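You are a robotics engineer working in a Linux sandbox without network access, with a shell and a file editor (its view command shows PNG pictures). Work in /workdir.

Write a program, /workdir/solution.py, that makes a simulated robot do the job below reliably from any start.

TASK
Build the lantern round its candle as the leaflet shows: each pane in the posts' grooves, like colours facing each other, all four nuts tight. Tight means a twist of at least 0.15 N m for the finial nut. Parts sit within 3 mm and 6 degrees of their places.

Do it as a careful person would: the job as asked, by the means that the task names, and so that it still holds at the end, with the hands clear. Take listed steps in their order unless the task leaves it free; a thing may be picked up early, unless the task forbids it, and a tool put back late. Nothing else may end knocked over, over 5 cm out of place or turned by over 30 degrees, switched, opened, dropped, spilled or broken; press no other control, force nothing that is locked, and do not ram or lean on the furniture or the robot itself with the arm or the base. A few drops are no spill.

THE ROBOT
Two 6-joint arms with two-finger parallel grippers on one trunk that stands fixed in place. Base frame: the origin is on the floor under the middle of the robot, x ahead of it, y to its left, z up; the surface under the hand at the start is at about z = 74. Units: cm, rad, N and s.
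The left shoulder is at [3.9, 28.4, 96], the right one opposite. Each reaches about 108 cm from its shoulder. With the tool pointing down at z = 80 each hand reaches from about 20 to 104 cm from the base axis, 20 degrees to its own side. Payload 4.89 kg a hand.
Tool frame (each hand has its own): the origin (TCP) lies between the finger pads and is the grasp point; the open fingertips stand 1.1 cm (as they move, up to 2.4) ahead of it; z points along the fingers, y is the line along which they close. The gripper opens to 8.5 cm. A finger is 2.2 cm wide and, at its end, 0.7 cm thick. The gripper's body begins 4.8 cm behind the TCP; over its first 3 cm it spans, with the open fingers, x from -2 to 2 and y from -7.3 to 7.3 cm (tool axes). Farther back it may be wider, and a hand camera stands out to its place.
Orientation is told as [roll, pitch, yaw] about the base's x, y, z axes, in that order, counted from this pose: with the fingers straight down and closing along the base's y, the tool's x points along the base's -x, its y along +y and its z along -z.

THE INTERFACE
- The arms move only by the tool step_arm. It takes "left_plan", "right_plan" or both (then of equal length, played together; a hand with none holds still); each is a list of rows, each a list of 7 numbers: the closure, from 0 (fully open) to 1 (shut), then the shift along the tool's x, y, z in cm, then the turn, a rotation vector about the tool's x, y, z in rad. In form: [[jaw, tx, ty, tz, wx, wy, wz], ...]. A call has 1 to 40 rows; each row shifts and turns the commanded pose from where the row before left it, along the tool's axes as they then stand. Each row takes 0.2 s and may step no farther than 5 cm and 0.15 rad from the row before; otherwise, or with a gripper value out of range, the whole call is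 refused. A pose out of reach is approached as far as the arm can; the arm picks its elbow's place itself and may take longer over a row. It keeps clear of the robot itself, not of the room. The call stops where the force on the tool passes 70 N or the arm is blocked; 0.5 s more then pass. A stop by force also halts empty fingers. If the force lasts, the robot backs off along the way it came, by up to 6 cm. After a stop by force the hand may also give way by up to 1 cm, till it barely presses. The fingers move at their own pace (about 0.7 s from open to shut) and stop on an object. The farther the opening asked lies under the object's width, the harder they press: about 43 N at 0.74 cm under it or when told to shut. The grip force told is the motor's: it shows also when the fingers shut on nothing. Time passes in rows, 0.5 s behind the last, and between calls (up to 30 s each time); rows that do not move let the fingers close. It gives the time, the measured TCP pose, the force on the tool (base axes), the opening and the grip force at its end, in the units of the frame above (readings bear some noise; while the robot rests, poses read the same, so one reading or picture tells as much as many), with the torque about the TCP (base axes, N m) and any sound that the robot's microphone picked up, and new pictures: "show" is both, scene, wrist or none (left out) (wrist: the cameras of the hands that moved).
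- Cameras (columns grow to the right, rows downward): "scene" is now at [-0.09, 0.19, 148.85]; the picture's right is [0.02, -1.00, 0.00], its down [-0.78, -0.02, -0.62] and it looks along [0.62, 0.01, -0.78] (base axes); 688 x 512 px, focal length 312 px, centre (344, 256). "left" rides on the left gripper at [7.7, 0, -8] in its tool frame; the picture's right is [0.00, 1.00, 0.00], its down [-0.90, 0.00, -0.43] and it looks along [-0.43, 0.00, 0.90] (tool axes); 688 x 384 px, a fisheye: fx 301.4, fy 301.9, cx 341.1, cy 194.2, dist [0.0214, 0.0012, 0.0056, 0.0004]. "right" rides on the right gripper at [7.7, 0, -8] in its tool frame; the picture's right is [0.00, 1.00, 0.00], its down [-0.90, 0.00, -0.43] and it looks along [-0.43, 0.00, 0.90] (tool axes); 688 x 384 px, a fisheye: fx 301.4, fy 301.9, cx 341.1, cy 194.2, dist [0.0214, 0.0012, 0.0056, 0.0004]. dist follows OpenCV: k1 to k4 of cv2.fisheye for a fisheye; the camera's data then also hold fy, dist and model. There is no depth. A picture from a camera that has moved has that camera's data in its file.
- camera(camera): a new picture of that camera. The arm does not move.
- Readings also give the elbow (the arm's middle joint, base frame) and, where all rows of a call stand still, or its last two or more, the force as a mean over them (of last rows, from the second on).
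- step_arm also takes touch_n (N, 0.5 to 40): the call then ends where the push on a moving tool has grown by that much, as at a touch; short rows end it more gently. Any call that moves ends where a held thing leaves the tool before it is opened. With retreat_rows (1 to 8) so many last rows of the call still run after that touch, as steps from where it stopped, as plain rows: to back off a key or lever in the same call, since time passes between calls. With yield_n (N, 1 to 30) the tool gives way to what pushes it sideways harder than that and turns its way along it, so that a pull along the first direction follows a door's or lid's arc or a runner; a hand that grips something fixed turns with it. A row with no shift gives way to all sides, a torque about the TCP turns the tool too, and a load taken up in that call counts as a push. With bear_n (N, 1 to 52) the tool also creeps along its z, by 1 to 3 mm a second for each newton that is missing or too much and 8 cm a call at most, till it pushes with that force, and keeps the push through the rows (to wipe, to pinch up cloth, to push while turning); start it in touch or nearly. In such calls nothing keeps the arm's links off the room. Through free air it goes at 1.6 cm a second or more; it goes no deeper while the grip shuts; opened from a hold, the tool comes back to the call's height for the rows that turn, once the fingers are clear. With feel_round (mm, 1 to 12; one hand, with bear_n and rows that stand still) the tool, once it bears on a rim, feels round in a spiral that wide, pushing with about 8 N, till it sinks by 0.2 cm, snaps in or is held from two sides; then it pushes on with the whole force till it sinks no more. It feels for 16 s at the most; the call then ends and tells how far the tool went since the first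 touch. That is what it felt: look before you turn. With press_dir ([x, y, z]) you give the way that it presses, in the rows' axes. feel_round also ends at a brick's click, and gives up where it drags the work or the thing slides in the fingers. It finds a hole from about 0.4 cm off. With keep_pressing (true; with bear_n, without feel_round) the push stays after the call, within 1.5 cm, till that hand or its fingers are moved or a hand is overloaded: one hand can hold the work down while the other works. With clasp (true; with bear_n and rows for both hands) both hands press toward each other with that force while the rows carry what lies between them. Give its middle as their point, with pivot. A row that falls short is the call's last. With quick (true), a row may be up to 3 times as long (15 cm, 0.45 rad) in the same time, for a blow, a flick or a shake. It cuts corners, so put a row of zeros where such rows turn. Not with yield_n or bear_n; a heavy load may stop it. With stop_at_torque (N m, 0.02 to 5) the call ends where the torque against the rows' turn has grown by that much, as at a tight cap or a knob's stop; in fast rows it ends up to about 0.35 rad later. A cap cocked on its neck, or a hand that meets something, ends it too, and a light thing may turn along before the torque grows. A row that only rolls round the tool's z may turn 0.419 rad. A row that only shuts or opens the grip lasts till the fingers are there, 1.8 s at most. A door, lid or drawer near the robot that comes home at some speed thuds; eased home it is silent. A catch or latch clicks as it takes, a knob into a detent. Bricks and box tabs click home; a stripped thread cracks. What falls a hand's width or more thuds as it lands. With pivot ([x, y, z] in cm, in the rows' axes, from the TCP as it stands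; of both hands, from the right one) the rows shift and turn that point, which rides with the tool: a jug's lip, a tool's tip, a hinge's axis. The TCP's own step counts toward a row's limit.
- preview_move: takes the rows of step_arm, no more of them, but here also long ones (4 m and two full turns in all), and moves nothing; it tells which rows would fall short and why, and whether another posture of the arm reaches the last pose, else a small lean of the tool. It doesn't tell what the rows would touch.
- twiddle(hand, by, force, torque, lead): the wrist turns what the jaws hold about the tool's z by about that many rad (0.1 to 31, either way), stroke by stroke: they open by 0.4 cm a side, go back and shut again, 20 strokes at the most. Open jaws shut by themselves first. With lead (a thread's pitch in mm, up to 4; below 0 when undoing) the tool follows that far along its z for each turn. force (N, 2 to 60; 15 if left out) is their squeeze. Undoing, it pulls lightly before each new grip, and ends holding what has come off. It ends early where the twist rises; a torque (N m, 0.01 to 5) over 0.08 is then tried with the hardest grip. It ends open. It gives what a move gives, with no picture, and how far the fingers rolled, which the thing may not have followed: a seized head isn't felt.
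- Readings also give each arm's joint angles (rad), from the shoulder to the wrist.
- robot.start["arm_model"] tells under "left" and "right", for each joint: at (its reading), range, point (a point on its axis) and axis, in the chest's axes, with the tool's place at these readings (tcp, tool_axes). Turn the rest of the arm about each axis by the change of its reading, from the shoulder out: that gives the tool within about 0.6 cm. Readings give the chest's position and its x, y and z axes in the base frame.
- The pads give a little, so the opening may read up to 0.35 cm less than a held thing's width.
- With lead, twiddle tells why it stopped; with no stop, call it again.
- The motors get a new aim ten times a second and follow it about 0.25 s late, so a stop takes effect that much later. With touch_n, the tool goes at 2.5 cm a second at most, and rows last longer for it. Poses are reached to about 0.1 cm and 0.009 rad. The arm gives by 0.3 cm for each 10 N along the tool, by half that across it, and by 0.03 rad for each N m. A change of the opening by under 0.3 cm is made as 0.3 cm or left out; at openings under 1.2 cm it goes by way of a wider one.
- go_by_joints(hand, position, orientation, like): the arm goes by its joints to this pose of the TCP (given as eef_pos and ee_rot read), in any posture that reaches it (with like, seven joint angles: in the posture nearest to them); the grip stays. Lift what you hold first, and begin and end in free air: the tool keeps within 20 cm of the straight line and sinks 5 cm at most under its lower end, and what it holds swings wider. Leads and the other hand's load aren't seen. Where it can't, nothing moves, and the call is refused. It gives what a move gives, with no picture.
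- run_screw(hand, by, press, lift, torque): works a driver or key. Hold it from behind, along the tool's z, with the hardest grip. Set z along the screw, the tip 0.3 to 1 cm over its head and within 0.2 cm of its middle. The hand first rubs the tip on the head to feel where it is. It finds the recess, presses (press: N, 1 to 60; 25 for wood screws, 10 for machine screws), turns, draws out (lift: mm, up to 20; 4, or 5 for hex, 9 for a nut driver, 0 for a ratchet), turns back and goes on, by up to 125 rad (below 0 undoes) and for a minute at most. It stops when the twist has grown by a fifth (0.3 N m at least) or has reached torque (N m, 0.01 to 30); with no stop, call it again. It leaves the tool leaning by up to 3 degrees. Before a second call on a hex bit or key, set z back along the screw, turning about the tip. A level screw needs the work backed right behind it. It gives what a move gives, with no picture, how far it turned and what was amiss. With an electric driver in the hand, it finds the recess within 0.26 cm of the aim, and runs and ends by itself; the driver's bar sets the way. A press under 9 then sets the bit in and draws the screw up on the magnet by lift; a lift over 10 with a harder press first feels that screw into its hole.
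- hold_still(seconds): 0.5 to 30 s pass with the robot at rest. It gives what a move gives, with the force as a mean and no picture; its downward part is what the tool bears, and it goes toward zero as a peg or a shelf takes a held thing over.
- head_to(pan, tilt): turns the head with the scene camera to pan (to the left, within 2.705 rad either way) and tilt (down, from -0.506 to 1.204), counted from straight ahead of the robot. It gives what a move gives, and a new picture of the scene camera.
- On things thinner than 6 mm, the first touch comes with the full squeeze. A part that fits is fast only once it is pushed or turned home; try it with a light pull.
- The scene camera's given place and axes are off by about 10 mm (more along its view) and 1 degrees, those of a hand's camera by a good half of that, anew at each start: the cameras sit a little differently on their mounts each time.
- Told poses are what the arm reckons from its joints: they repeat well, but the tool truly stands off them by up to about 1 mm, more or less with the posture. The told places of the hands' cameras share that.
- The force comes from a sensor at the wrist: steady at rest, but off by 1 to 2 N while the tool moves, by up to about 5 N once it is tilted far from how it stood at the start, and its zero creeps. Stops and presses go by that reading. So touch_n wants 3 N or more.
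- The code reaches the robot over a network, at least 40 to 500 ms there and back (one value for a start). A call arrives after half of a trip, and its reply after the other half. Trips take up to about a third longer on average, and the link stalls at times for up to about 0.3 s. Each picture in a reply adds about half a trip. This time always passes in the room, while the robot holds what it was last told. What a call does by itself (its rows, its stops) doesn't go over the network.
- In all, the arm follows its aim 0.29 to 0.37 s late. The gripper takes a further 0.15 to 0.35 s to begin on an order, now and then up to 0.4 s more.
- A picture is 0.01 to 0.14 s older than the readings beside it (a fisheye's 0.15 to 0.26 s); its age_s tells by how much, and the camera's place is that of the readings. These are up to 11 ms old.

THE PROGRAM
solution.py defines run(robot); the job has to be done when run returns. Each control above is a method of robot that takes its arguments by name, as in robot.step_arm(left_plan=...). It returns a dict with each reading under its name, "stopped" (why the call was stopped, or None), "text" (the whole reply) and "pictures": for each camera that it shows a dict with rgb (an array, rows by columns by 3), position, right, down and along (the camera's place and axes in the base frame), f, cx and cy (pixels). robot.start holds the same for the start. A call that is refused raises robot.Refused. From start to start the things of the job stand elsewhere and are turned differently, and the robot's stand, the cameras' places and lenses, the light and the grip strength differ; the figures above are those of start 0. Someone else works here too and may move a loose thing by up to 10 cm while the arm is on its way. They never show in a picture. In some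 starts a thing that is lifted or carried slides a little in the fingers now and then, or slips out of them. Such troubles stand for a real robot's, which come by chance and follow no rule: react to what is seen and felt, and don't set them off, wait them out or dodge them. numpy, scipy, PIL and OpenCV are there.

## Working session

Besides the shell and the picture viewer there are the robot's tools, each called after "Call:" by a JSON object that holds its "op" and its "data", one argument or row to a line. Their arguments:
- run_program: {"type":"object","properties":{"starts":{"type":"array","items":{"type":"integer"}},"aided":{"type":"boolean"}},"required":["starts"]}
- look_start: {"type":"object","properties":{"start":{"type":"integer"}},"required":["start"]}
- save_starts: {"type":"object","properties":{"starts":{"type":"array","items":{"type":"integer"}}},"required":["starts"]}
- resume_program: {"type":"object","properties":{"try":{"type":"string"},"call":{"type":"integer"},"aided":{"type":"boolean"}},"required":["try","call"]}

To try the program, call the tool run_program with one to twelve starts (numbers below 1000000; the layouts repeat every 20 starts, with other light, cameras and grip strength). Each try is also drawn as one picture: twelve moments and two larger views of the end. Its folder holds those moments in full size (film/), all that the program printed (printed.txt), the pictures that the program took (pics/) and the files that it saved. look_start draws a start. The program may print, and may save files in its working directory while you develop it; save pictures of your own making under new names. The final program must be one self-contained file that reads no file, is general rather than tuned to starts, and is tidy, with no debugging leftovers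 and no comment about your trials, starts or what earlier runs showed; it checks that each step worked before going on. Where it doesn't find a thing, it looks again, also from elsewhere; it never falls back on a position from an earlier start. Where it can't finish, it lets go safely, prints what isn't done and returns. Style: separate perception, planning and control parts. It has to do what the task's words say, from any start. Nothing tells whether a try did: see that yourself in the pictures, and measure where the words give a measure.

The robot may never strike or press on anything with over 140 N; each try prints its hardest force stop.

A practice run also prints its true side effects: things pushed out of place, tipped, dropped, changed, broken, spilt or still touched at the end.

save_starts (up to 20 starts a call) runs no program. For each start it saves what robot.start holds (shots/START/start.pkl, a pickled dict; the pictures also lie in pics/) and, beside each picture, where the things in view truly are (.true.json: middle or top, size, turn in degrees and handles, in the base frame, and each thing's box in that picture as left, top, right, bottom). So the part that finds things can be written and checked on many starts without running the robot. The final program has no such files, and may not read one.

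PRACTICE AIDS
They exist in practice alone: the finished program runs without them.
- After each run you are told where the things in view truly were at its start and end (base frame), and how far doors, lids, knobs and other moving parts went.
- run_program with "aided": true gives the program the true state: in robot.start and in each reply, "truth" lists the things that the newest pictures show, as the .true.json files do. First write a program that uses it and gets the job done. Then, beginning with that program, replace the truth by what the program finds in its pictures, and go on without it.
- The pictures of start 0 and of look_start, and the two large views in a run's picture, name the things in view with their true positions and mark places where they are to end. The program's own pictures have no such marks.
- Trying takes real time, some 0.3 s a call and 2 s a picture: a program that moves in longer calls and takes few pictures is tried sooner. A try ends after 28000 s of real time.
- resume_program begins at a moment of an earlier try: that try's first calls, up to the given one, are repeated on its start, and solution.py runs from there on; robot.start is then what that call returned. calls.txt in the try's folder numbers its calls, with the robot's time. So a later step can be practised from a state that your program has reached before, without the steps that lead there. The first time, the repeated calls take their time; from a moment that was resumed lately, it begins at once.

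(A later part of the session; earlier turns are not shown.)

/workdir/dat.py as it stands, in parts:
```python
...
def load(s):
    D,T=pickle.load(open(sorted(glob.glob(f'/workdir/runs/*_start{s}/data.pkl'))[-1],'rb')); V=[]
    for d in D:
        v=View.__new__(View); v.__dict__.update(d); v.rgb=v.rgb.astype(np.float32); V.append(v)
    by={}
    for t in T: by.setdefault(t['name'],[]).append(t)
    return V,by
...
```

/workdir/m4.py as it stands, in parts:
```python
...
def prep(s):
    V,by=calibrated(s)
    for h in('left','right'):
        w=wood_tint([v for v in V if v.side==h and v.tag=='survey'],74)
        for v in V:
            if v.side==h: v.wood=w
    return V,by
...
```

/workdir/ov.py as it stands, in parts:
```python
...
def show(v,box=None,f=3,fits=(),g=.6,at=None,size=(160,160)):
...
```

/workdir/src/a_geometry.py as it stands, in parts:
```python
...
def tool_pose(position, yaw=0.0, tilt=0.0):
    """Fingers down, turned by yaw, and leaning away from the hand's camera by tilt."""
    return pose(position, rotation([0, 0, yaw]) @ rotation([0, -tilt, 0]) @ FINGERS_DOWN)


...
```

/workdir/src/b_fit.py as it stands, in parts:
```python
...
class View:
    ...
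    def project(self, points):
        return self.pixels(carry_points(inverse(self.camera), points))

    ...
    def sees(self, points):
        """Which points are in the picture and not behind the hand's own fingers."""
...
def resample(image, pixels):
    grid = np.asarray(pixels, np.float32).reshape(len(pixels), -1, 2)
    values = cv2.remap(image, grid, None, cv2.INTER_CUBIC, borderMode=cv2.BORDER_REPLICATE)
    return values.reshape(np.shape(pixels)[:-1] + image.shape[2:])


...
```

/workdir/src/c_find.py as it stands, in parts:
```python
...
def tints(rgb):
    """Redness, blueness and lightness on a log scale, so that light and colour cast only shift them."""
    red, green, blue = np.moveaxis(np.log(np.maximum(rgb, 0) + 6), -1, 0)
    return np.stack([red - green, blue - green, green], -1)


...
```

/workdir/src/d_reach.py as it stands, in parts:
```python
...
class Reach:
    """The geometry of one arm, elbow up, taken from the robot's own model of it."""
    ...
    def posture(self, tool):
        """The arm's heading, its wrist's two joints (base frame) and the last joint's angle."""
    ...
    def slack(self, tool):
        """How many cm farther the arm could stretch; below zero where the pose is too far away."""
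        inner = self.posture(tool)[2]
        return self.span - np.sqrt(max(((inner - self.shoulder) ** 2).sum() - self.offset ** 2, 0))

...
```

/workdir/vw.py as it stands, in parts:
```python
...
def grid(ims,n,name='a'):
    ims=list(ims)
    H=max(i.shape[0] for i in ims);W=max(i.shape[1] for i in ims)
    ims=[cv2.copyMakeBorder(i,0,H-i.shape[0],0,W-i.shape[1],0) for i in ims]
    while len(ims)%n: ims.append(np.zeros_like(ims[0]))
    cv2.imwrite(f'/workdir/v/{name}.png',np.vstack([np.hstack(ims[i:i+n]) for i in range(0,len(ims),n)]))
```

```bash
cd /workdir; cat src/c_find.py src/d_reach.py src/e_control.py
```

```text
from b_fit import *
# =============================================================================
# Perception: finding the parts on the table
# =============================================================================

CELL = 0.25
GRID_X, GRID_Y = np.arange(26, 122, CELL), np.arange(-58, 58, CELL)
GRID = np.stack(np.meshgrid(GRID_X, GRID_Y, indexing="ij"), -1)
MATERIALS = ("wood", "timber", "iron", "brass", "amber", "violet", "wax", "paper")


def tints(rgb):
    """Redness, blueness and lightness on a log scale, so that light and colour cast only shift them."""
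    red, green, blue = np.moveaxis(np.log(np.maximum(rgb, 0) + 6), -1, 0)
    return np.stack([red - green, blue - green, green], -1)


def wood_tint(views, table):
    """The table's redness and blueness in one camera's views."""
    spots = np.insert(GRID[48:260:6, 70:400:6].reshape(-1, 2), 2, table, axis=1)
    seen = [tints(view.colours(view.project(spots[view.sees(spots)]))) for view in views]
    return np.median(np.concatenate(seen), 0)[:2]


def ramp(values, low, high):
    return np.clip((values - low) / (high - low), 0, 1)


def materials(view):
    """For each pixel, how much it looks like each material, and whether it shows the table's things at all."""
    red, blue, light = np.moveaxis(tints(cv2.GaussianBlur(view.rgb, (0, 0), 1.0)) - [*view.wood, 0], -1, 0)
    pixels = np.stack(np.meshgrid(np.arange(0, red.shape[1], 2), np.arange(0, red.shape[0], 2)), -1)
    valid = view.sees((view.eye + 30 * view.rays(pixels)).reshape(-1, 3)).reshape(pixels.shape[:2])
    valid = cv2.erode(cv2.resize(valid.astype(np.uint8), red.shape[::-1]), np.ones((7, 7))) > 0
    bare = valid & (np.abs(red) < 0.04) & (np.abs(blue) < 0.06)
    light = light - np.median(light[bare if bare.sum() > 2000 else valid])
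    orange = red - 0.1 + 0.17 * blue
    grey = ramp(blue, 0.12, 0.19) * ramp(red, 0.04, -0.04)
    found = {
        "wood": ramp(np.abs(red), 0.09, 0.05) * ramp(np.abs(blue), 0.13, 0.08) * ramp(light, -0.7, -0.5),
        "timber": ramp(red, 0.04, 0.08) * ramp(np.abs(blue + 0.1), 0.28, 0.2) * ramp(light, -0.15, -0.3),
        "iron": grey * ramp(light, -0.2, -0.4),
        "brass": ramp(blue, -0.18, -0.32) * ramp(orange, 0.03, -0.02),
        "amber": ramp(blue, -0.22, -0.38) * ramp(orange, 0.02, 0.08),
        "violet": ramp(blue, 0.2, 0.4) * ramp(red, 0.03, 0.1),
        "wax": ramp(blue - red, 0.11, 0.17) * ramp(blue - red, 0.32, 0.26) * ramp(light, -0.1, 0.1),
        "paper": ramp(blue - red, 0.22, 0.3) * ramp(red, 0.04, -0.04) * ramp(light, -0.3, -0.1),
    }
    return [(layer * valid).astype(np.float32) for layer in (*(found[name] for name in MATERIALS), valid)]


class Evidence:
    """What a set of views tells about each spot above the table."""

    def __init__(self, views, table):
        self.views, self.table = views, table
        self.layers = [materials(view) for view in views]
        self.sums = {}

    def votes(self, height):
        """For each material, the weight of the views that show it at this height; under "all", of all views."""
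        if height not in self.sums:
            points = np.insert(GRID, 2, self.table + height, axis=2)
            total = 0
            for view, layers in zip(self.views, self.layers):
                pixels = view.project(points).astype(np.float32)
                way = view.eye - points
                weight = (np.maximum(way[..., 2], 0) / np.linalg.norm(way, axis=-1)) ** 3
                total = total + weight * np.array([cv2.remap(layer, pixels, None, cv2.INTER_LINEAR) for layer in layers])
            self.sums[height] = dict(zip((*MATERIALS, "all"), total.astype(np.float32)))
        return self.sums[height]

    def share(self, material, height, against=None):
        """The share of the views that show the material, among all or among those that speak against it."""
        votes = self.votes(height)
        rest = votes["all"] - votes[material] if against is None else sum(votes[name] for name in against)
        return votes[material] / (votes[material] + rest + 0.1)
from b_fit import *
# =============================================================================
# Planning: what an arm can reach
# =============================================================================


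class Reach:
    """The geometry of one arm, elbow up, taken from the robot's own model of it."""

    WRIST_STOP = 2.95

    def __init__(self, start, side):
        model = start["arm_model"][side]
        points, across = np.array(model["point"]), np.array(model["axis"][1])
        spans = np.diff(points, axis=0)
        lengths = np.linalg.norm(spans - np.outer(spans @ across, across), axis=1)
        self.shoulder = points[0] + start["chest position"]
        self.offset = (points[5] - points[0]) @ across
        self.span = lengths[2] + lengths[3]
        self.drop = (model["tcp"] - points[5]) @ np.array(model["tool_axes"][2])
        wrist = model["tcp"] - self.drop * np.array(model["tool_axes"][2])
        self.knuckle = np.linalg.norm(wrist - points[5])

    def posture(self, tool):
        """The arm's heading, its wrist's two joints (base frame) and the last joint's angle."""
        wrist = tool[:3, 3] - self.drop * tool[:3, 2]
        x, y, _ = wrist - self.shoulder
        heading = np.arctan2(y, x) - np.arcsin(self.offset / max(np.hypot(x, y), 20))
        out = np.cross(tool[:3, 2], [-np.sin(heading), np.cos(heading), 0])
        out /= np.linalg.norm(out)
        return heading, wrist, wrist - self.knuckle * out, np.arctan2(-out @ tool[:3, 1], -out @ tool[:3, 0])

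    def slack(self, tool):
        """How many cm farther the arm could stretch; below zero where the pose is too far away."""
        inner = self.posture(tool)[2]
        return self.span - np.sqrt(max(((inner - self.shoulder) ** 2).sum() - self.offset ** 2, 0))

    def can_turn(self, tool):
        return abs(self.posture(tool)[3]) < self.WRIST_STOP

    def unwound_yaw(self, tool):
        """The tool's yaw, counted so that the last joint needn't pass its stop."""
        heading, _, _, roll = self.posture(tool)
        return heading + roll + wrapped(yaw_of(tool) - heading - roll)

    def within(self, tool, spare=1.5):
        """The pose, drawn toward the shoulder as far as need be."""
        for _ in range(4):
            lack = spare - self.slack(tool)
            if lack <= 0:
                break
            heading = self.posture(tool)[0]
            tool = shifted(tool, -1.05 * lack * np.array([np.cos(heading), np.sin(heading), 0]))
        return tool

    def path(self, start, end, stride):
        """Poses from start to end that ease in and out and stay within reach."""
        yaws = [self.unwound_yaw(frame) for frame in (start, end)]
        first, last = (rotation([0, 0, -yaw]) @ frame[:3, :3] for yaw, frame in zip(yaws, (start, end)))
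        swing, way = rotation_vector(first.T @ last), end[:3, 3] - start[:3, 3]
        spare = min(1.0, self.slack(start), self.slack(end)) - 0.3
        size = max(np.linalg.norm(way) / stride, (abs(yaws[1] - yaws[0]) + np.linalg.norm(swing)) / 0.14)
        for count in range(int(np.ceil(size + 1e-6)), 400):
            steps = np.array([0.35, 0.7, *np.ones(count - 2), 0.7, 0.35] if count > 2 and stride > 1 else np.ones(count))
            frames = [self.within(pose(start[:3, 3] + part * way,
                                       rotation([0, 0, yaws[0] + part * (yaws[1] - yaws[0])])
                                       @ first @ rotation(part * swing)), spare)
                      for part in np.cumsum(steps) / steps.sum()]
            if np.linalg.norm(np.diff([frame[:3, 3] for frame in [start, *frames]], axis=0), axis=1).max() < 4.9:
                break
        return frames
from d_reach import *
# =============================================================================
# Control: one arm
# =============================================================================


class Setback(Exception):
    """A step didn't work out; the hand is to be freed and the step tried anew."""


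class Arm:
    """Moves one hand through poses, grips, and takes the hand's pictures."""

    STILL = [0.0] * 6

    def __init__(self, robot, side):
        self.robot, self.side = robot, side
        self.reach = Reach(robot.start, side)
        self.mount = NOMINAL_MOUNT
        self.reading = robot.start
        self.aim = self.pose
        self.jaw = 0.0

    @property
    def pose(self):
        axes = Rotation.from_euler("xyz", self.reading[self.side + "_ee_rot"]).as_matrix()
        return pose(self.reading[self.side + "_eef_pos"], axes @ FINGERS_DOWN)

    @property
    def opening(self):
        return self.reading[self.side + "_width"]

    @property
    def force(self):
        return np.array(self.reading.get(self.side + "_mean force", self.reading[self.side + "_ft_force"]))

    def send(self, rows, **options):
        plan = [[float(value) for value in (self.jaw, *row)] for row in rows]
        self.reading = self.robot.step_arm(**{self.side + "_plan": plan}, **options)
        return self.reading["stopped"]

    def follow(self, *targets, stride=4.0, **options):
        """Goes through the targets. Returns why it stopped early, or None."""
        frames = [self.aim]
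        for target in targets:
            frames += self.reach.path(frames[-1], target, stride)
        steps = [inverse(before) @ after for before, after in zip(frames, frames[1:])]
        rows = [[*step[:3, 3], *rotation_vector(step)] for step in steps] + [self.STILL] * 2
        for first in range(0, len(rows), 40):
            stopped = self.send(rows[first:first + 40], **options)
            if stopped:
                self.aim = self.pose
                return stopped
        self.aim = frames[-1]
        return None

    def move(self, *targets, stride=4.0):
        """Goes through free air."""
        for _ in range(3):
            stopped = self.follow(*targets, stride=stride)
            if stopped:
                raise Setback(f"the {self.side} hand was stopped: {stopped}")
            miss = inverse(self.aim) @ self.pose
            if np.linalg.norm(miss[:3, 3]) < 0.12 and np.linalg.norm(rotation_vector(miss)) < 0.012:
                return
            self.aim, targets = self.pose, targets[-1:]
        if np.linalg.norm(miss[:3, 3]) > 0.5:
            raise Setback(f"the {self.side} hand fell short of its aim")

    def feel(self, target, force=5.0, stride=0.45):
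        """Goes slowly to the target. True if it touched something on the way."""
        return self.follow(target, stride=stride, touch_n=force) is not None

    def grip(self, opening):
        self.jaw = float(np.clip(1 - opening / FULL_OPENING, 0, 1))
        self.send([self.STILL])
        return self.opening

    def look(self):
        picture = self.robot.camera(camera=self.side)["pictures"][self.side]
        return View(picture, self.pose[:3, 3], self.mount, self.opening)
```

```bash
cd /workdir; cat build.py dbg.py exphead.py exp12.py ov.py dat.py m4.py
```

```text
import sys,re
out=[]
for f in sys.argv[1:]:
    s=open(f).read()
    s=re.sub(r'^from [a-z]_\w+ import \*\n','',s,flags=re.M)
    out.append(s.strip('\n'))
open('/workdir/solution.py','w').write('\n\n\n'.join(out)+'\n')
import pickle as _pk
np.set_printoptions(precision=3,suppress=True,linewidth=170)
_look=Arm.look; _N=[0]
def _look2(self):
    v=_look(self); import inspect
    d=dict(v.__dict__); d['rgb']=v.rgb.astype(np.uint8); d['side']=self.side; d['by']=[f.function for f in inspect.stack()[1:5]]; d['t']=self.reading['time_s']
    _pk.dump(d,open('view%03d.pkl'%_N[0],'wb')); print('   [view %d t=%.0f %s]'%(_N[0],d['t'],d['by'][0])); _N[0]+=1
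    return v
Arm.look=_look2
def P(T): return np.r_[T[:3,3],rotation_vector(T)]
def st(a,tag): print(tag,'tcp',a.pose[:3,3],'rot',a.reading[a.side+'_ee_rot'],'F',a.force,'M',a.reading[a.side+'_moment'],'w',a.opening,a.reading[a.side+'_grasp_force'],'t',a.reading['time_s'],(a.reading['stopped'] or '')[:40])
def tr(a,name): print('   truth',[(t['centre'],t['yaw'],t['tilt']) for t in a.robot.camera(camera=a.side)['truth'] if name in t['name']])
def extra(a): print('   TEXT',[l for l in a.reading['text'].split('\n') if not l.startswith(('left_','right_','chest','head','time'))])
def setup(robot):
    L,R=Arm(robot,'left'),Arm(robot,'right')
    R.mount=nudged(NOMINAL_MOUNT,np.array([-0.13,0.9,-0.22,0.004,0.004,-0.002])); L.mount=nudged(NOMINAL_MOUNT,np.array([-0.3,0,0.68,0.005,0.001,-0.013]))
    return L,R,{'left':upright([65.99,2.495,74.02]),'right':upright([66.025,2.484,73.975])},{'left':tool_pose([45,50,102]),'right':tool_pose([45,-50,102])}
import json
def run(robot):
    A={s:Arm(robot,s) for s in('left','right')}; L,R=A['left'],A['right']
    sg={'left':1,'right':-1}; TR={}
    park={s:tool_pose([45,50*sg[s],104]) for s in A}
    for a in(R,L): a.move(at_height(a.aim,max(a.aim[2,3],104)),park[a.side])
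    def look(a,tag):
        rep=robot.camera(camera=a.side); v=View(rep['pictures'][a.side],a.pose[:3,3],a.mount,a.opening)
        for t in rep['truth']: TR[(t['name'],tuple(t['centre']))]=t
        d=dict(v.__dict__); d['rgb']=v.rgb.astype(np.uint8); d['side']=a.side; d['tag']=tag; D.append(d); return v
    D=[]
    for a in(R,L):
        for x,y in((48,32),(68,32),(88,32),(84,9),(66,9),(48,9)):
            a.move(a.reach.within(tool_pose([x,y*sg[a.side],107],0,-.2 if x<80 else 0))); look(a,'survey')
        a.move(park[a.side])
    by=lambda n:[t for t in TR.values() if t['name']==n]
    b=np.array([*by('lantern base')[0]['centre'][:2],74])
    for a in(R,L):
        a.move(a.reach.within(tool_pose(b+[0,0,28])));look(a,'cal')
        for yaw,tilt,off in((-1.57,.4,(0,4,20)),(-1.57,-.45,(0,-4,19)),(1.57,-.45,(0,4,19)),(1.57,0,(0,0,18)),(0,0,(0,0,18)),(0,0,(0,0,9))):
            T=tool_pose(b+off,yaw,tilt); W=a.reach.within(T)
            if off[2]>10 or gap(T,W)<.1: a.move(W); look(a,'cal')
        a.move(raised(a.aim,10),a.reach.within(at_height(a.aim,100)))
        if a is R:
            a.grip(2.6)
            for t in (by('amber pane')[:1]+by('violet pane')[:1]):
                a.move(a.reach.within(tool_pose([*t['centre'][:2],92],np.radians(wrapped(t['yaw'],180))))); look(a,'pane')
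            a.grip(4.2)
            for t in by('finial nut')[:2]+by('lantern candle'):
                T=a.reach.within(tool_pose([*t['centre'][:2],93])); a.move(T); look(a,'nut' if 'nut' in t['name'] else 'candle')
        else:
            a.grip(3.6)
            for k,t in enumerate(by('grooved post')):
                a.move(a.reach.within(tool_pose([*t['centre'][:2],91],np.radians(wrapped(t['yaw'],90)+(0,90,0,-90)[k])))); look(a,'post')
            t=by('lantern roof')[0]; a.grip(5.5); a.move(at_height(a.aim,94),tool_pose([*t['centre'][:2],94],np.radians(wrapped(t['yaw'],90)))); look(a,'roof')
        a.move(a.reach.within(at_height(a.aim,100)),park[a.side]); a.grip(8.5)
    if by('lantern base')[0]['centre'][0]<62:
        L.move(tool_pose([48,12,102])); R.move(tool_pose([48,-40,104]),tool_pose([48,-22,110],QUARTER,1.2)); look(R,'hand')
        L.move(tool_pose([48,12,102],QUARTER)); look(R,'hand'); D[-1]['other']=L.pose; L.grip(3); look(R,'hand')
    _pk.dump((D,list(TR.values())),open('data.pkl','wb'))
    print(by('leaflet'))
import sys,glob,pickle
sys.path.insert(0,'/workdir/src')
from b_fit import *
from vw import grid
np.set_printoptions(precision=3,suppress=True,linewidth=170)
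def P(T): return np.r_[T[:3,3],rotation_vector(T)]
def rdir(r): return glob.glob(f'/workdir/runs/{r:03d}_*')[0]
def lv(r,n):
    d=pickle.load(open(f'{rdir(r)}/view{n:03d}.pkl','rb')); v=View.__new__(View); v.__dict__.update(d); v.rgb=v.rgb.astype(np.float32); return v
def show(v,box=None,f=3,fits=(),g=.6,at=None,size=(160,160)):
    if at is not None:
        c=v.project(np.array(at,float)); box=(int(np.clip(c[0]-size[0]/2,0,688-size[0])),int(np.clip(c[1]-size[1]/2,0,v.rgb.shape[0]-size[1])),*size)
    x0,y0,w,h=box or (0,0,688,v.rgb.shape[0])
    a=(255*(np.clip(v.rgb[y0:y0+h,x0:x0+w,::-1],0,255)/255.)**g).astype(np.uint8)
    a=cv2.resize(a,None,fx=f,fy=f,interpolation=cv2.INTER_CUBIC)
    for model,T in fits:
        e=model(carry_points(inverse(T),v.eye)); W=carry_points(T,e.rows[:,0]); s=v.sees(W)
        for p,ok in zip(v.project(W),s):
            q=((p-[x0,y0]+.5)*f-.5)
            cv2.circle(a,(int(round(q[0])),int(round(q[1]))),1,(0,0,255) if ok else (255,128,0),-1)
    return a
from ov import *
import os
def starts(): return sorted({int(p.split('start')[1].split('/')[0]) for p in glob.glob('/workdir/runs/*/data.pkl')})
def load(s):
    D,T=pickle.load(open(sorted(glob.glob(f'/workdir/runs/*_start{s}/data.pkl'))[-1],'rb')); V=[]
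    for d in D:
        v=View.__new__(View); v.__dict__.update(d); v.rgb=v.rgb.astype(np.float32); V.append(v)
    by={}
    for t in T: by.setdefault(t['name'],[]).append(t)
    return V,by
def tp(t): return upright([*t['centre'][:2],t['foot_top_z'][0]],np.radians(t['yaw']))
def calibrated(s):
    f=f'/workdir/v/cal{s}.pkl'; V,by=load(s)
    if not os.path.exists(f):
        M={}
        for h in('left','right'):
            fit,M[h]=calibrate([v for v in V if v.side==h and v.tag=='cal'],upright([*by['lantern base'][0]['centre'][:2],74]))
            print(s,h,P(inverse(upright(tp(by['lantern base'][0])[:3,3]))@fit.pose),fit.mount_step,round(fit.share(),2))
        pickle.dump(M,open(f,'wb'))
    M=pickle.load(open(f,'rb'))
    for v in V: v.camera=v.tool@M[v.side]
    return V,by
from dat import *
from c_find import *
import time
def prep(s):
    V,by=calibrated(s)
    for h in('left','right'):
        w=wood_tint([v for v in V if v.side==h and v.tag=='survey'],74)
        for v in V:
            if v.side==h: v.wood=w
    return V,by
if __name__=='__main__':
    ims=[]
    for s in map(int,sys.argv[1:]):
        V,by=prep(s); t=time.time(); E=Evidence([v for v in V if v.tag=='survey'],74)
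        rgb=lambda r,g,b:(np.stack([b,g,r],-1)[30:350,40:420][::-1,::-1]*255).astype(np.uint8)
        ims+=[rgb(E.share('brass',1.3,('wood','paper')),E.share('iron',1.3,('wood','paper')),E.share('timber',1.3,('wood','paper'))),rgb(E.share('wax',5.3),E.share('brass',4.2),E.share('paper',.3)),
          rgb(E.share('amber',11,('wood','timber','paper','iron')),np.minimum(E.share('iron',10.5),E.share('iron',5.3)),E.share('violet',11,('wood','timber','paper','iron'))),rgb(E.share('amber',11),E.votes(1.3)['all']/12,E.share('violet',11))]
        print(time.time()-t)
    grid(ims,4)
```

```bash
cd /workdir; cat vw.py truthtab.py; python3 truthtab.py | head -150; ls shots; ls v | head -50
```

```text
import pickle,cv2,numpy as np
def load(r): 
    import glob
    return pickle.load(open(glob.glob(f'/workdir/runs/{r:03d}_*/shots.pkl')[0],'rb'))
def z(im,x0,y0,w,h,f,g=.6):
    a=im[y0:y0+h,x0:x0+w,::-1]
    a=(255*(a/255.)**g).astype(np.uint8)
    return cv2.resize(a,None,fx=f,fy=f,interpolation=cv2.INTER_CUBIC)
def grid(ims,n,name='a'):
    ims=list(ims)
    H=max(i.shape[0] for i in ims);W=max(i.shape[1] for i in ims)
    ims=[cv2.copyMakeBorder(i,0,H-i.shape[0],0,W-i.shape[1],0) for i in ims]
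    while len(ims)%n: ims.append(np.zeros_like(ims[0]))
    cv2.imwrite(f'/workdir/v/{name}.png',np.vstack([np.hstack(ims[i:i+n]) for i in range(0,len(ims),n)]))
import json,glob
def truth(s):
    T={}
    for f in glob.glob(f'/workdir/shots/{s}/pics/*.true.json'):
        for t in json.load(open(f))['things']:
            T[(t['name'],tuple(t['centre']))]=t
    by={}
    for k,t in sorted(T.items()):
        by.setdefault(t['name'],[]).append(t)
    return by
if __name__=='__main__':
  for s in range(20):
    by=truth(s)
    f=lambda n:' '.join('(%.0f,%.0f%s)'%(t['centre'][0],t['centre'][1],'' if n in('finial nut','lantern candle') else ',%d'%t['yaw']) for t in by.get(n,[]))
    print(s,'B',f('lantern base'),'PB',f('peg board'),'RK',f('pane rack'),'RF',f('lantern roof'),'C',f('lantern candle'),'N',f('finial nut'),[k for k in by if k not in('lantern base','peg board','pane rack','lantern roof','lantern candle','finial nut','amber pane','violet pane','grooved post')], set(tuple(t['size']) for l in by.values() for t in l if t['name'] in ('lantern candle','grooved post','amber pane')))
0 B  PB (72,24,-53) RK (64,-25,-91) RF (46,6,128) C (44,-25) N (44,-11) (54,-15) (66,11) (72,-18) [] {(9.0, 0.3, 10.8), (2.0, 2.0, 11.0), (4.4, 4.4, 5.8)}
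1 B (76,-2,-90) PB  RK (75,-23,-86) RF (68,21,129) C (57,-5) N (48,-27) (71,-35) (85,-38) (86,-16) [] {(9.0, 0.3, 10.8), (2.0, 2.0, 11.0), (4.4, 4.4, 5.8)}
2 B (71,12,-90) PB  RK (77,-9,-74) RF (49,31,-133) C (53,16) N (61,18) (82,15) (83,4) (87,-8) [] {(9.0, 0.3, 10.8), (2.0, 2.0, 11.0), (4.4, 4.4, 5.8)}
3 B  PB (77,21,-61) RK (84,-21,-86) RF (54,12,97) C (56,-2) N (57,-24) (63,-11) (66,-24) (71,-16) [] {(9.0, 0.3, 10.8), (2.0, 2.0, 11.0), (4.4, 4.4, 5.8)}
4 B (66,2,-90) PB (70,17,-94) RK  RF (49,21,-4) C (56,-33) N (48,-13) (54,-13) (67,-12) (69,-32) [] {(9.0, 0.3, 10.8), (2.0, 2.0, 11.0), (4.4, 4.4, 5.8)}
5 B  PB (86,23,-77) RK  RF (57,20,68) C (60,-8) N (52,-5) (67,-35) (72,14) (89,-5) [] {(9.0, 0.3, 10.8), (2.0, 2.0, 11.0), (4.4, 4.4, 5.8)}
6 B  PB (67,23,-86) RK (74,-21,-64) RF (45,6,-57) C (59,-24) N (42,-24) (58,-13) (61,-30) (78,-2) [] {(9.0, 0.3, 10.8), (2.0, 2.0, 11.0), (4.4, 4.4, 5.8)}
7 B (76,12,-90) PB  RK (80,-6,-95) RF (60,35,-37) C (83,-27) N (60,-24) (62,-15) (66,-1) (71,-14) [] {(9.0, 0.3, 10.8), (2.0, 2.0, 11.0), (4.4, 4.4, 5.8)}
8 B  PB (72,33,-81) RK (74,-12,-125) RF (45,33,-167) C (52,20) N (45,10) (48,-18) (48,-3) (57,-9) [] {(9.0, 0.3, 10.8), (2.0, 2.0, 11.0), (4.4, 4.4, 5.8)}
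9 B  PB (70,18,-81) RK (73,-15,-96) RF (55,20,92) C (45,-15) N (61,-9) (62,-18) (74,-32) (85,2) [] {(9.0, 0.3, 10.8), (2.0, 2.0, 11.0), (4.4, 4.4, 5.8)}
10 B  PB (74,13,-82) RK (68,-22,-114) RF (58,17,-95) C (56,-22) N (52,-0) (65,-34) (70,-38) (80,-19) [] {(9.0, 0.3, 10.8), (2.0, 2.0, 11.0), (4.4, 4.4, 5.8)}
11 B  PB (73,18,-105) RK (75,-22,-84) RF (46,15,110) C (61,-32) N (52,-3) (62,-17) (79,-6) (86,-32) [] {(9.0, 0.3, 10.8), (2.0, 2.0, 11.0), (4.4, 4.4, 5.8)}
12 B  PB (69,17,-81) RK (75,-28,-95) RF (40,14,131) C (59,-16) N (53,-6) (55,-24) (76,-39) (76,-5) [] {(9.0, 0.3, 10.8), (2.0, 2.0, 11.0), (4.4, 4.4, 5.8)}
13 B  PB  RK (78,-29,-116) RF (63,18,-70) C (93,-30) N (61,-23) (66,-2) (93,-14) (102,-41) [] {(9.0, 0.3, 10.8), (2.0, 2.0, 11.0), (4.4, 4.4, 5.8)}
14 B (66,-2,-90) PB  RK (66,-30,-105) RF (53,23,-157) C (48,-40) N (48,-5) (52,-13) (60,11) (72,-14) [] {(9.0, 0.3, 10.8), (2.0, 2.0, 11.0), (4.4, 4.4, 5.8)}
15 B (71,8,-90) PB  RK (67,-16,-88) RF (57,29,109) C (84,5) N (44,-7) (79,-26) (85,-5) (95,-23) [] {(9.0, 0.3, 10.8), (2.0, 2.0, 11.0), (4.4, 4.4, 5.8)}
16 B  PB (80,24,-56) RK (67,-17,-54) RF (58,22,-154) C (48,7) N (53,-25) (54,-2) (56,10) (59,-2) [] {(9.0, 0.3, 10.8), (2.0, 2.0, 11.0), (4.4, 4.4, 5.8)}
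17 B (71,8,-90) PB (77,30,-58) RK  RF (49,17,-110) C (71,-11) N (44,-21) (51,-17) (60,-12) (85,10) [] {(9.0, 0.3, 10.8), (2.0, 2.0, 11.0), (4.4, 4.4, 5.8)}
18 B (76,8,-90) PB  RK (77,-10,-92) RF (62,35,-100) C (88,11) N (57,-20) (58,3) (64,-3) (74,-30) [] {(9.0, 0.3, 10.8), (2.0, 2.0, 11.0), (4.4, 4.4, 5.8)}
19 B (71,8,-90) PB  RK (74,-12,-90) RF (59,35,80) C (85,-6) N (50,1) (57,-18) (58,12) (58,18) [] {(9.0, 0.3, 10.8), (2.0, 2.0, 11.0), (4.4, 4.4, 5.8)}
0
1
10
11
12
13
14
15
16
17
18
19
2
3
4
5
6
7
8
9
a.png
b.png
c.png
cal0.pkl
cal1.pkl
cal2.pkl
cal3.pkl
cal5.pkl
cal6.pkl
cal7.pkl
cal8.pkl
cal9.pkl
```

View /workdir/start0/pics/000_scene.png

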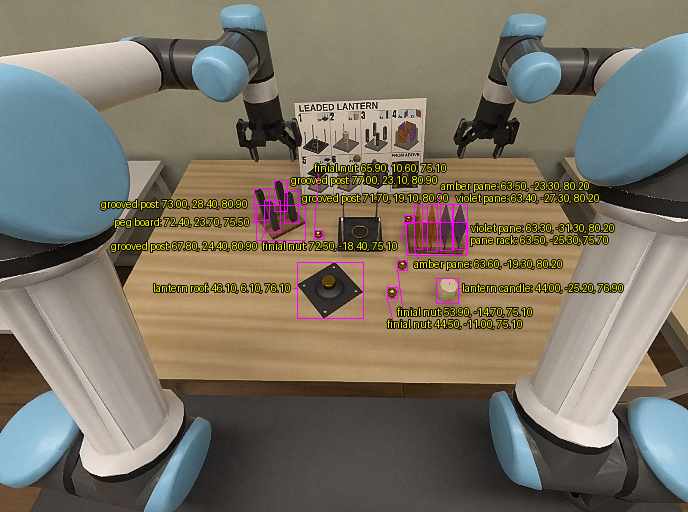

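```bash
cd /workdir; cat > m5.py <<'E'
from m4 import *
s=int(sys.argv[1]); V,by=prep(s)
ims=[show(v,f=1,g=.8) for v in V if v.tag=='survey' and v.side=='left']+[show(v,f=1,g=.8) for v in V if v.tag=='post'][:3]
grid(ims,3)
print(by['leaflet'],by['peg board'],by['grooved post'][0])
E
python3 m5.py 2
```

```text
[{'name': 'leaflet', 'centre': [99.9, 12.5, 87.3], 'size': [42.0, 19.3, 26.5], 'yaw': -90.0, 'tilt': 0, 'foot_top_z': [74.0, 100.5]}] [{'name': 'peg board', 'centre': [75.7, 29.8, 75.5], 'size': [12.0, 12.0, 3.0], 'yaw': -108.0, 'tilt': 0, 'foot_top_z': [74.0, 77.0]}] {'name': 'grooved post', 'centre': [73.6, 34.0, 80.9], 'size': [2.0, 2.0, 11.0], 'yaw': -108.0, 'tilt': 0, 'foot_top_z': [75.4, 86.4]}
```

View /workdir/v/a.png

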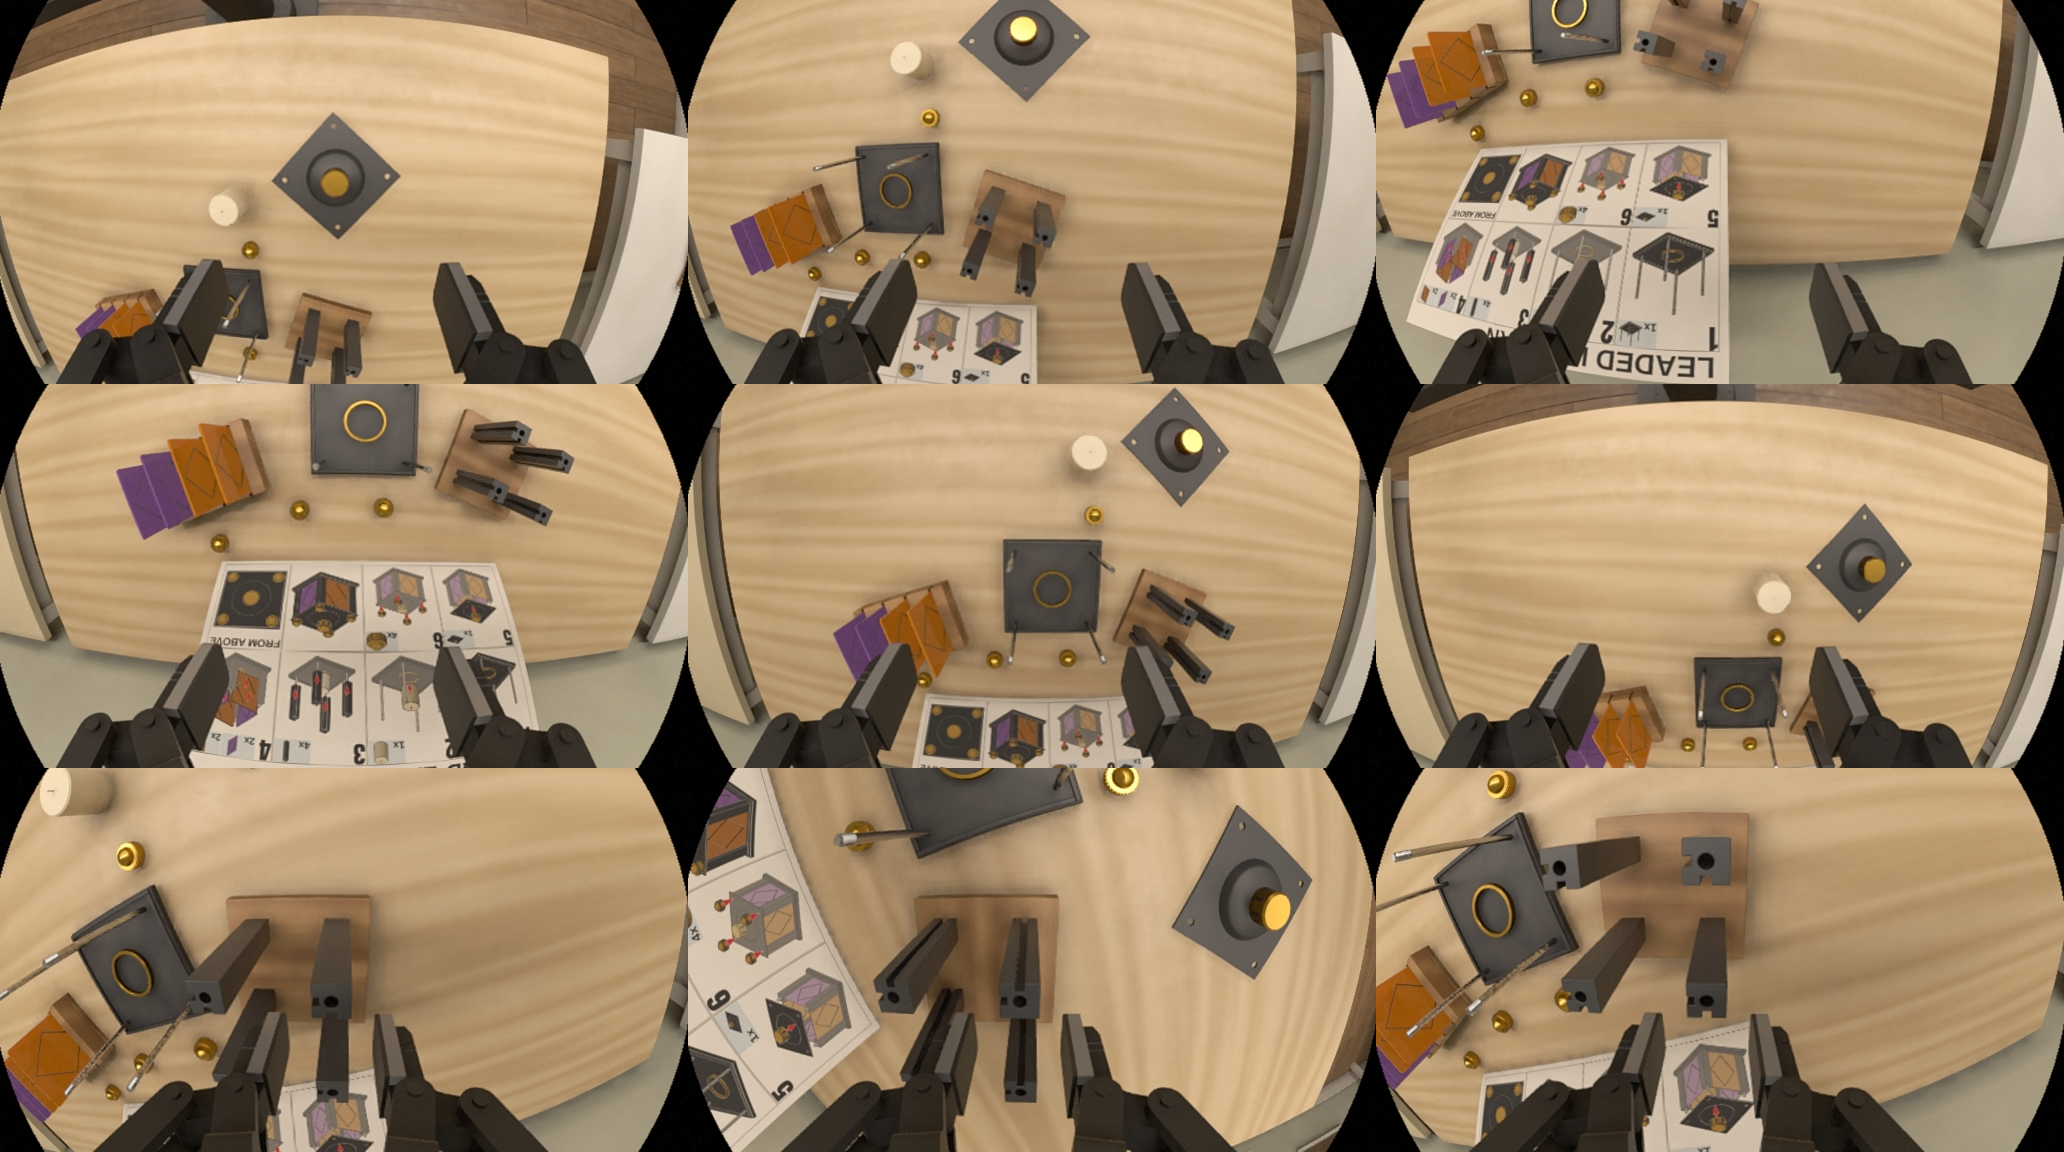

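```bash
cd /workdir; cat > m6.py <<'E'
from m4 import *
from d_reach import *
st=pickle.load(open('shots/0/start.pkl','rb'))
R=Reach(st,'right'); print(R.shoulder,R.offset,R.span,R.drop,R.knuckle)
for z in(76.6,80,85.4,90,94,98.6,102,107):
    row=[]
    for tilt in(0,-.3,.3,.5):
        x=120
        while R.slack(tool_pose([x,-28.4,z],0,tilt))<.5: x-=.25
        row.append(x-3.9)
    print(z,row)
print(R.posture(tool_pose([70,-28,80],0,.4)))
for s in(0,2,5,8):
    V,by=prep(s); out=[]
    for v in V:
        if v.tag!='survey': continue
        t=tints(cv2.GaussianBlur(v.rgb,(0,0),1.0))-[*v.wood,0]
        bare=(abs(t[...,0])<.04)&(abs(t[...,1])<.06); t[...,2]-=np.median(t[...,2][bare&(v.rgb[...,1]>60)])
        p=np.array([[*q['centre'][:2],z] for q in by['grooved post'] for z in(78,80,82,84,85.5)]); p=p[v.sees(p)]
        if len(p): out.append(resample(t,v.project(p)))
    print(s,np.percentile(np.concatenate(out),[5,25,50,75,95],axis=0).T)
E
python3 m6.py; python3 - <<'E'
import pickle
st=pickle.load(open('/workdir/shots/0/start.pkl','rb')); print(st.keys()); print(st['text'][:1500])
E
```

```text
[  5.99 -42.01  96.01] 13.395760000000001 81.70075459895435 24.203764000000003 9.999797732346991
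76.6 [93.1, 85.35, 99.85, 103.35]
80 [92.6, 84.85, 99.85, 103.6]
85.4 [92.1, 84.1, 99.35, 103.35]
90 [91.1, 83.1, 98.6, 102.85]
94 [90.1, 81.85, 97.85, 102.1]
98.6 [88.6, 80.35, 96.6, 101.35]
102 [87.35, 78.85, 95.6, 100.35]
107 [85.1, 76.6, 93.6, 98.85]
(np.float64(0.011237020617467758), array([ 60.575, -28.   , 102.293]), array([ 51.365, -28.103,  98.399]), np.float64(-0.010350047440913963))
0 [[-0.148 -0.077 -0.05  -0.021  0.021]
 [ 0.04   0.13   0.162  0.199  0.27 ]
 [-1.496 -1.286 -1.184 -1.016 -0.788]]
2 [[-0.143 -0.072 -0.048 -0.018  0.034]
 [ 0.061  0.126  0.173  0.211  0.269]
 [-1.971 -1.558 -1.363 -1.116 -0.837]]
5 [[-0.141 -0.065 -0.045 -0.016  0.035]
 [ 0.056  0.113  0.147  0.199  0.265]
 [-1.613 -1.362 -1.244 -1.107 -0.817]]
8 [[-0.148 -0.09  -0.053 -0.016  0.027]
 [ 0.061  0.118  0.155  0.204  0.276]
 [-1.847 -1.582 -1.44  -1.138 -0.681]]
dict_keys(['stopped', 'text', 'time_s', 'left_eef_pos', 'left_ee_rot', 'left_ft_force', 'left_moment', 'left_width', 'left_grasp_force', 'left_joint angles', 'left_elbow', 'right_eef_pos', 'right_ee_rot', 'right_ft_force', 'right_moment', 'right_width', 'right_grasp_force', 'right_joint angles', 'right_elbow', 'chest position', 'chest axes', 'head pan, tilt', 'pictures', 'arm_model'])
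time_s: 0.0
left_eef_pos: [66.81, 19.27, 102.54]
left_ee_rot: [0.0, 0.0, 0.0]
left_ft_force: [0.0, 0.0, 0.0]
left_moment: [0.0, 0.0, 0.0]
left_width: 8.52
left_grasp_force: 0.1
left_joint angles: [0.15, 0.37, 0.0, 1.429, 1.798, 1.571, 0.15]
left_elbow: [21.12, 39.01, 135.6]
right_eef_pos: [73.02, -33.77, 98.74]
right_ee_rot: [0.0, 0.0, 0.0]
right_ft_force: [0.0, 0.0, 0.0]
right_moment: [0.0, 0.0, 0.0]
right_width: 8.52
right_grasp_force: 0.1
right_joint angles: [-0.077, 0.454, 0.0, 1.408, 1.862, 1.571, -0.077]
right_elbow: [24.59, -42.71, 134.2]
chest position: [-0.01, -0.01, 96.01]
chest axes: [[1.0, -0.0002, 0.0], [0.0002, 1.0, 0.0], [0.0, 0.0, 1.0]]
head pan, tilt: [0.023, 0.897]
```

```bash
cd /workdir; cat exp13.py; echo -----; cat exp9.py | head -70; echo ----; cat exp11.py
```

```text
def run(robot):
    L,R,B,park=setup(robot)
    L.move(tool_pose([48,12,104])); R.move(tool_pose([48,-40,106]),tool_pose([48,-24,104],QUARTER,1.35))
    R.look(); print(L.pose.tolist())
    L.move(tool_pose([48,12,104],QUARTER)); R.look(); print(L.pose.tolist()); L.grip(3.6); R.look()
    L.move(tool_pose([48,12,104],-QUARTER)); R.look(); print(L.pose.tolist())
-----
def centred(held):
    x=held[:3,0]*[1,0,1]; z=held[:3,2]*[1,0,1]; z/=np.linalg.norm(z); y=np.array([0,np.sign(held[1,1]),0.])
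    return pose(held[:3,3]*[1,0,1],np.column_stack([np.cross(y,z),y,z]))
def settle(a,goal,held):
    for k in range(3):
        e=(goal[:3,3]-(a.pose@held)[:3,3])*[1,1,0]
        if np.abs(e).max()<.03: break
        a.follow(shifted(a.aim,e))
    print('   settle',k,P(inverse(goal)@a.pose@held))
def run(robot):
    L,R,B,park=setup(robot)
    L.move(park['left']); z=B['right'][2,3]
    R.move(park['right']); z=B['left'][2,3]
    T=upright([48.8,20.9,z],-.07); G=tool_pose([0,0,4.4])
    while True:
        L.grip(5.5); L.move(at_height(T@G,98),raised(T@G,8)); v=L.look()
        f=fit_edges([v],roof_edges,T,(.5,.5,0,0,0,.05))
        L.feel(f.pose@G); L.grip(0); st(L,'roof held'); held=inverse(L.pose)@f.pose; held[1,3]=0
        if not L.follow(raised(f.pose@G,15)): break
    pass; v=L.look()
    f=fit_edges([v],roof_edges,v.tool@held,(.2,.05,.1,.02,.02,.2),reaches=(16,10,5,2.5,1.5),pivot=(0,0,3)); print('in hand',P(inverse(v.tool@held)@f.pose),[f.share(n) for n in('plate','knob')])
    held=inverse(v.tool)@f.pose
    goal=B['left']@upright([0,0,ROD_TOP+.3])
    L.move(raised(goal,1.3)@inverse(held),goal@inverse(held)); v=L.look()
    f=fit_edges([v],roof_edges,v.tool@held,(.2,.05,.1,.02,.02,.2),pivot=(0,0,3)); print('in hand',P(inverse(v.tool@held)@f.pose),[f.share(n) for n in('plate','knob')])
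    held=inverse(v.tool)@f.pose; L.move(goal@inverse(held)); settle(L,goal,held)
    t=L.feel(raised(L.aim,-2),8,.15); st(L,'enter')
    if L.pose[2,3]>91.5: L.send([L.STILL]*3,bear_n=5,feel_round=3); extra(L); L.aim=L.pose; st(L,'felt')
    L.grip(5); L.move(raised(L.aim,7)); L.look(); tr(L,'roof'); tr(L,'base')
    L.move(park['left'])
    for n,((px,py),(sx,sy)) in enumerate((((54.1,-12.7),(-1,-1)),((47.8,-13.1),(1,-1)),((66.6,-12.1),(-1,1)))):
        R.grip(4.2); z=B['right'][2,3]; T=upright([px,py,z]); G=tool_pose([0,0,2.65])
        R.move(at_height(T@G,98),raised(T@G,6)); v=R.look()
        f=fit_edges([v],nut_edges,T,(.5,.5,0,0,0,0)); print('nut',P(f.pose),f.share())
        R.feel(f.pose@G); R.grip(0); st(R,'nut held'); held=inverse(R.pose)@f.pose; held[1,3]=0; R.look()
        R.move(raised(f.pose@G,19))
        goal=B['right']@upright([sx*5.2,sy*5.2,ROD_TOP+.3]); bearing=np.arctan2(*(goal[:2,3]-R.shoulder)[::-1])
        goal=goal@upright([0,0,0],bearing+2.5)
        R.move(raised(upright(goal[:3,3]),4.3)@inverse(held));R.move(raised(goal,4.3)@inverse(held),goal@inverse(held)); settle(R,goal,held); extra(R)
        t=R.feel(raised(R.aim,-1),3,.1); st(R,'nut touch'); tr(R,'nut')
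        roll=lambda a,dz=0:[0,0,dz,0,0,a]
        for k in range(10):
            if n==0 or k==0: s=R.send([roll(.4)]*13+[R.STILL],bear_n=3,stop_at_torque=.1)
            else: s=R.send([roll(.4,.1*.4/6.283)]*13+[R.STILL],stop_at_torque=.1)
            st(R,'stroke %d'%k)
            if s: break
            R.grip(3.4); R.send([roll(-.4)]*13+[R.STILL]); R.grip(0)
        print(R.reading['stopped']); tr(R,'nut'); tr(R,'base')
        R.aim=R.pose; y0=R.wrist_yaw(R.pose); R.grip(3.4); R.move(tool_pose(R.pose[:3,3],bearing+1.5)); R.grip(0); st(R,'regrip')
        for k in range(14):
            R.send([roll(.02)]*2+[R.STILL]); m=R.reading['right_moment']; print('   ',R.reading['right_ee_rot'][2],m,R.force,R.reading.get('sound',''))
            if abs(m[2])>(.3,.45,.7)[n]: break
        tr(R,'nut'); tr(R,'base'); extra(R)
        R.grip(3.6); R.aim=R.pose; R.move(raised(R.aim,8)); R.look(); R.move(tool_pose(R.aim[:3,3]))
    print(R.robot.camera(camera='scene')['truth'])
----
def centred(held):
    x=held[:3,0]*[1,0,1]; z=held[:3,2]*[1,0,1]; z/=np.linalg.norm(z); y=np.array([0,np.sign(held[1,1]),0.])
    return pose(held[:3,3]*[1,0,1],np.column_stack([np.cross(y,z),y,z]))
def settle(a,goal,held):
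    for k in range(3):
        e=(goal[:3,3]-(a.pose@held)[:3,3])*[1,1,0]
        if np.abs(e).max()<.03: break
        a.follow(shifted(a.aim,e))
    print('   settle',k,P(inverse(goal)@a.pose@held))
def run(robot):
    L,R,B,park=setup(robot)
    L.move(park['left']); z=B['right'][2,3]
    R.move(park['right']); z=B['left'][2,3]
    T=upright([48.8,20.9,z],-.07); G=tool_pose([0,0,4.4])
    while True:
        L.grip(5.5); L.move(at_height(T@G,98),raised(T@G,8)); v=L.look()
        f=fit_edges([v],roof_edges,T,(.5,.5,0,0,0,.05))
        L.feel(f.pose@G); L.grip(0); st(L,'roof held'); held=inverse(L.pose)@f.pose; held[1,3]=0
        if not L.follow(raised(f.pose@G,15)): break
    pass; v=L.look()
    f=fit_edges([v],roof_edges,v.tool@held,(.2,.05,.1,.02,.02,.2),reaches=(16,10,5,2.5,1.5),pivot=(0,0,3)); print('in hand',P(inverse(v.tool@held)@f.pose),[f.share(n) for n in('plate','knob')])
    held=inverse(v.tool)@f.pose
    goal=B['left']@upright([0,0,ROD_TOP+.3])
    L.move(raised(goal,1.3)@inverse(held),goal@inverse(held)); v=L.look()
    f=fit_edges([v],roof_edges,v.tool@held,(.2,.05,.1,.02,.02,.2),pivot=(0,0,3)); print('in hand',P(inverse(v.tool@held)@f.pose),[f.share(n) for n in('plate','knob')])
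    held=inverse(v.tool)@f.pose; L.move(goal@inverse(held)); settle(L,goal,held)
    t=L.feel(raised(L.aim,-2),8,.15); st(L,'enter')
    if L.pose[2,3]>91.5: L.send([L.STILL]*3,bear_n=5,feel_round=3); extra(L); L.aim=L.pose; st(L,'felt')
    L.grip(5); L.move(raised(L.aim,7)); L.look(); tr(L,'roof'); tr(L,'base')
    L.move(park['left'])
    for n,((px,py),(sx,sy)) in enumerate((((54.1,-12.7),(-1,-1)),((47.8,-13.1),(1,-1)),((66.6,-12.1),(-1,1)))):
        R.grip(4.2); z=B['right'][2,3]; T=upright([px,py,z]); G=tool_pose([0,0,2.65])
        R.move(at_height(T@G,98),raised(T@G,6)); v=R.look()
        f=fit_edges([v],nut_edges,T,(.5,.5,0,0,0,0)); print('nut',P(f.pose),f.share())
        R.feel(f.pose@G); R.grip(0); st(R,'nut held'); held=inverse(R.pose)@f.pose; held[1,3]=0; R.look()
        R.move(raised(f.pose@G,19))
        goal=B['right']@upright([sx*5.2,sy*5.2,ROD_TOP+.3]); bearing=np.arctan2(*(goal[:2,3]-R.shoulder)[::-1])
        goal=goal@upright([0,0,0],bearing+2.5)
        R.move(raised(upright(goal[:3,3]),4.3)@inverse(held));R.move(raised(goal,4.3)@inverse(held),goal@inverse(held)); settle(R,goal,held); extra(R)
        t=R.feel(raised(R.aim,-1),3,.1); st(R,'nut touch'); tr(R,'nut')
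        roll=lambda a,dz=0:[0,0,dz,0,0,a]
        home=upright(goal[:3,3])@inverse(pose((0,0,0)))
        top=tool_pose([*goal[:2,3],z+12.5+2.65],bearing+2.5)
        for k in range(12):
            if k==0: s=R.send([roll(.4)]*13+[R.STILL],bear_n=3,stop_at_torque=.12)
            else:
                sp=.4 if k<6 or n==2 else .15
                s=R.send([roll(sp,.1*sp/6.283)]*int(5.21/sp)+[R.STILL],stop_at_torque=.12)
            st(R,'stroke %d'%k); R.aim=R.pose
            if s: break
            R.grip(3.4); R.send([roll(-.4)]*13+[R.STILL]); R.aim=R.pose; R.follow(top); R.grip(0)
        print(R.reading['stopped']); extra(R); tr(R,'nut'); tr(R,'base')
        R.grip(3.4); R.move(tool_pose(top[:3,3],bearing+1.5)); R.grip(0); st(R,'regrip')
        for k in range((14,24,14)[n]):
            R.send([roll(.025)]*2+[R.STILL]); m=R.reading['right_moment']; print('   ',R.reading['right_ee_rot'][2],m,R.force,R.opening,[l for l in R.reading['text'].split('\n') if 'sound' in l or 'hear' in l])
            if k%3==2: tr(R,'base')
            if abs(m[2])>(.3,1.2,.45)[n]: break
        tr(R,'nut'); tr(R,'base'); extra(R)
        R.grip(3.6); R.aim=R.pose; R.move(raised(R.aim,8)); R.look(); R.move(tool_pose(R.aim[:3,3]))
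```

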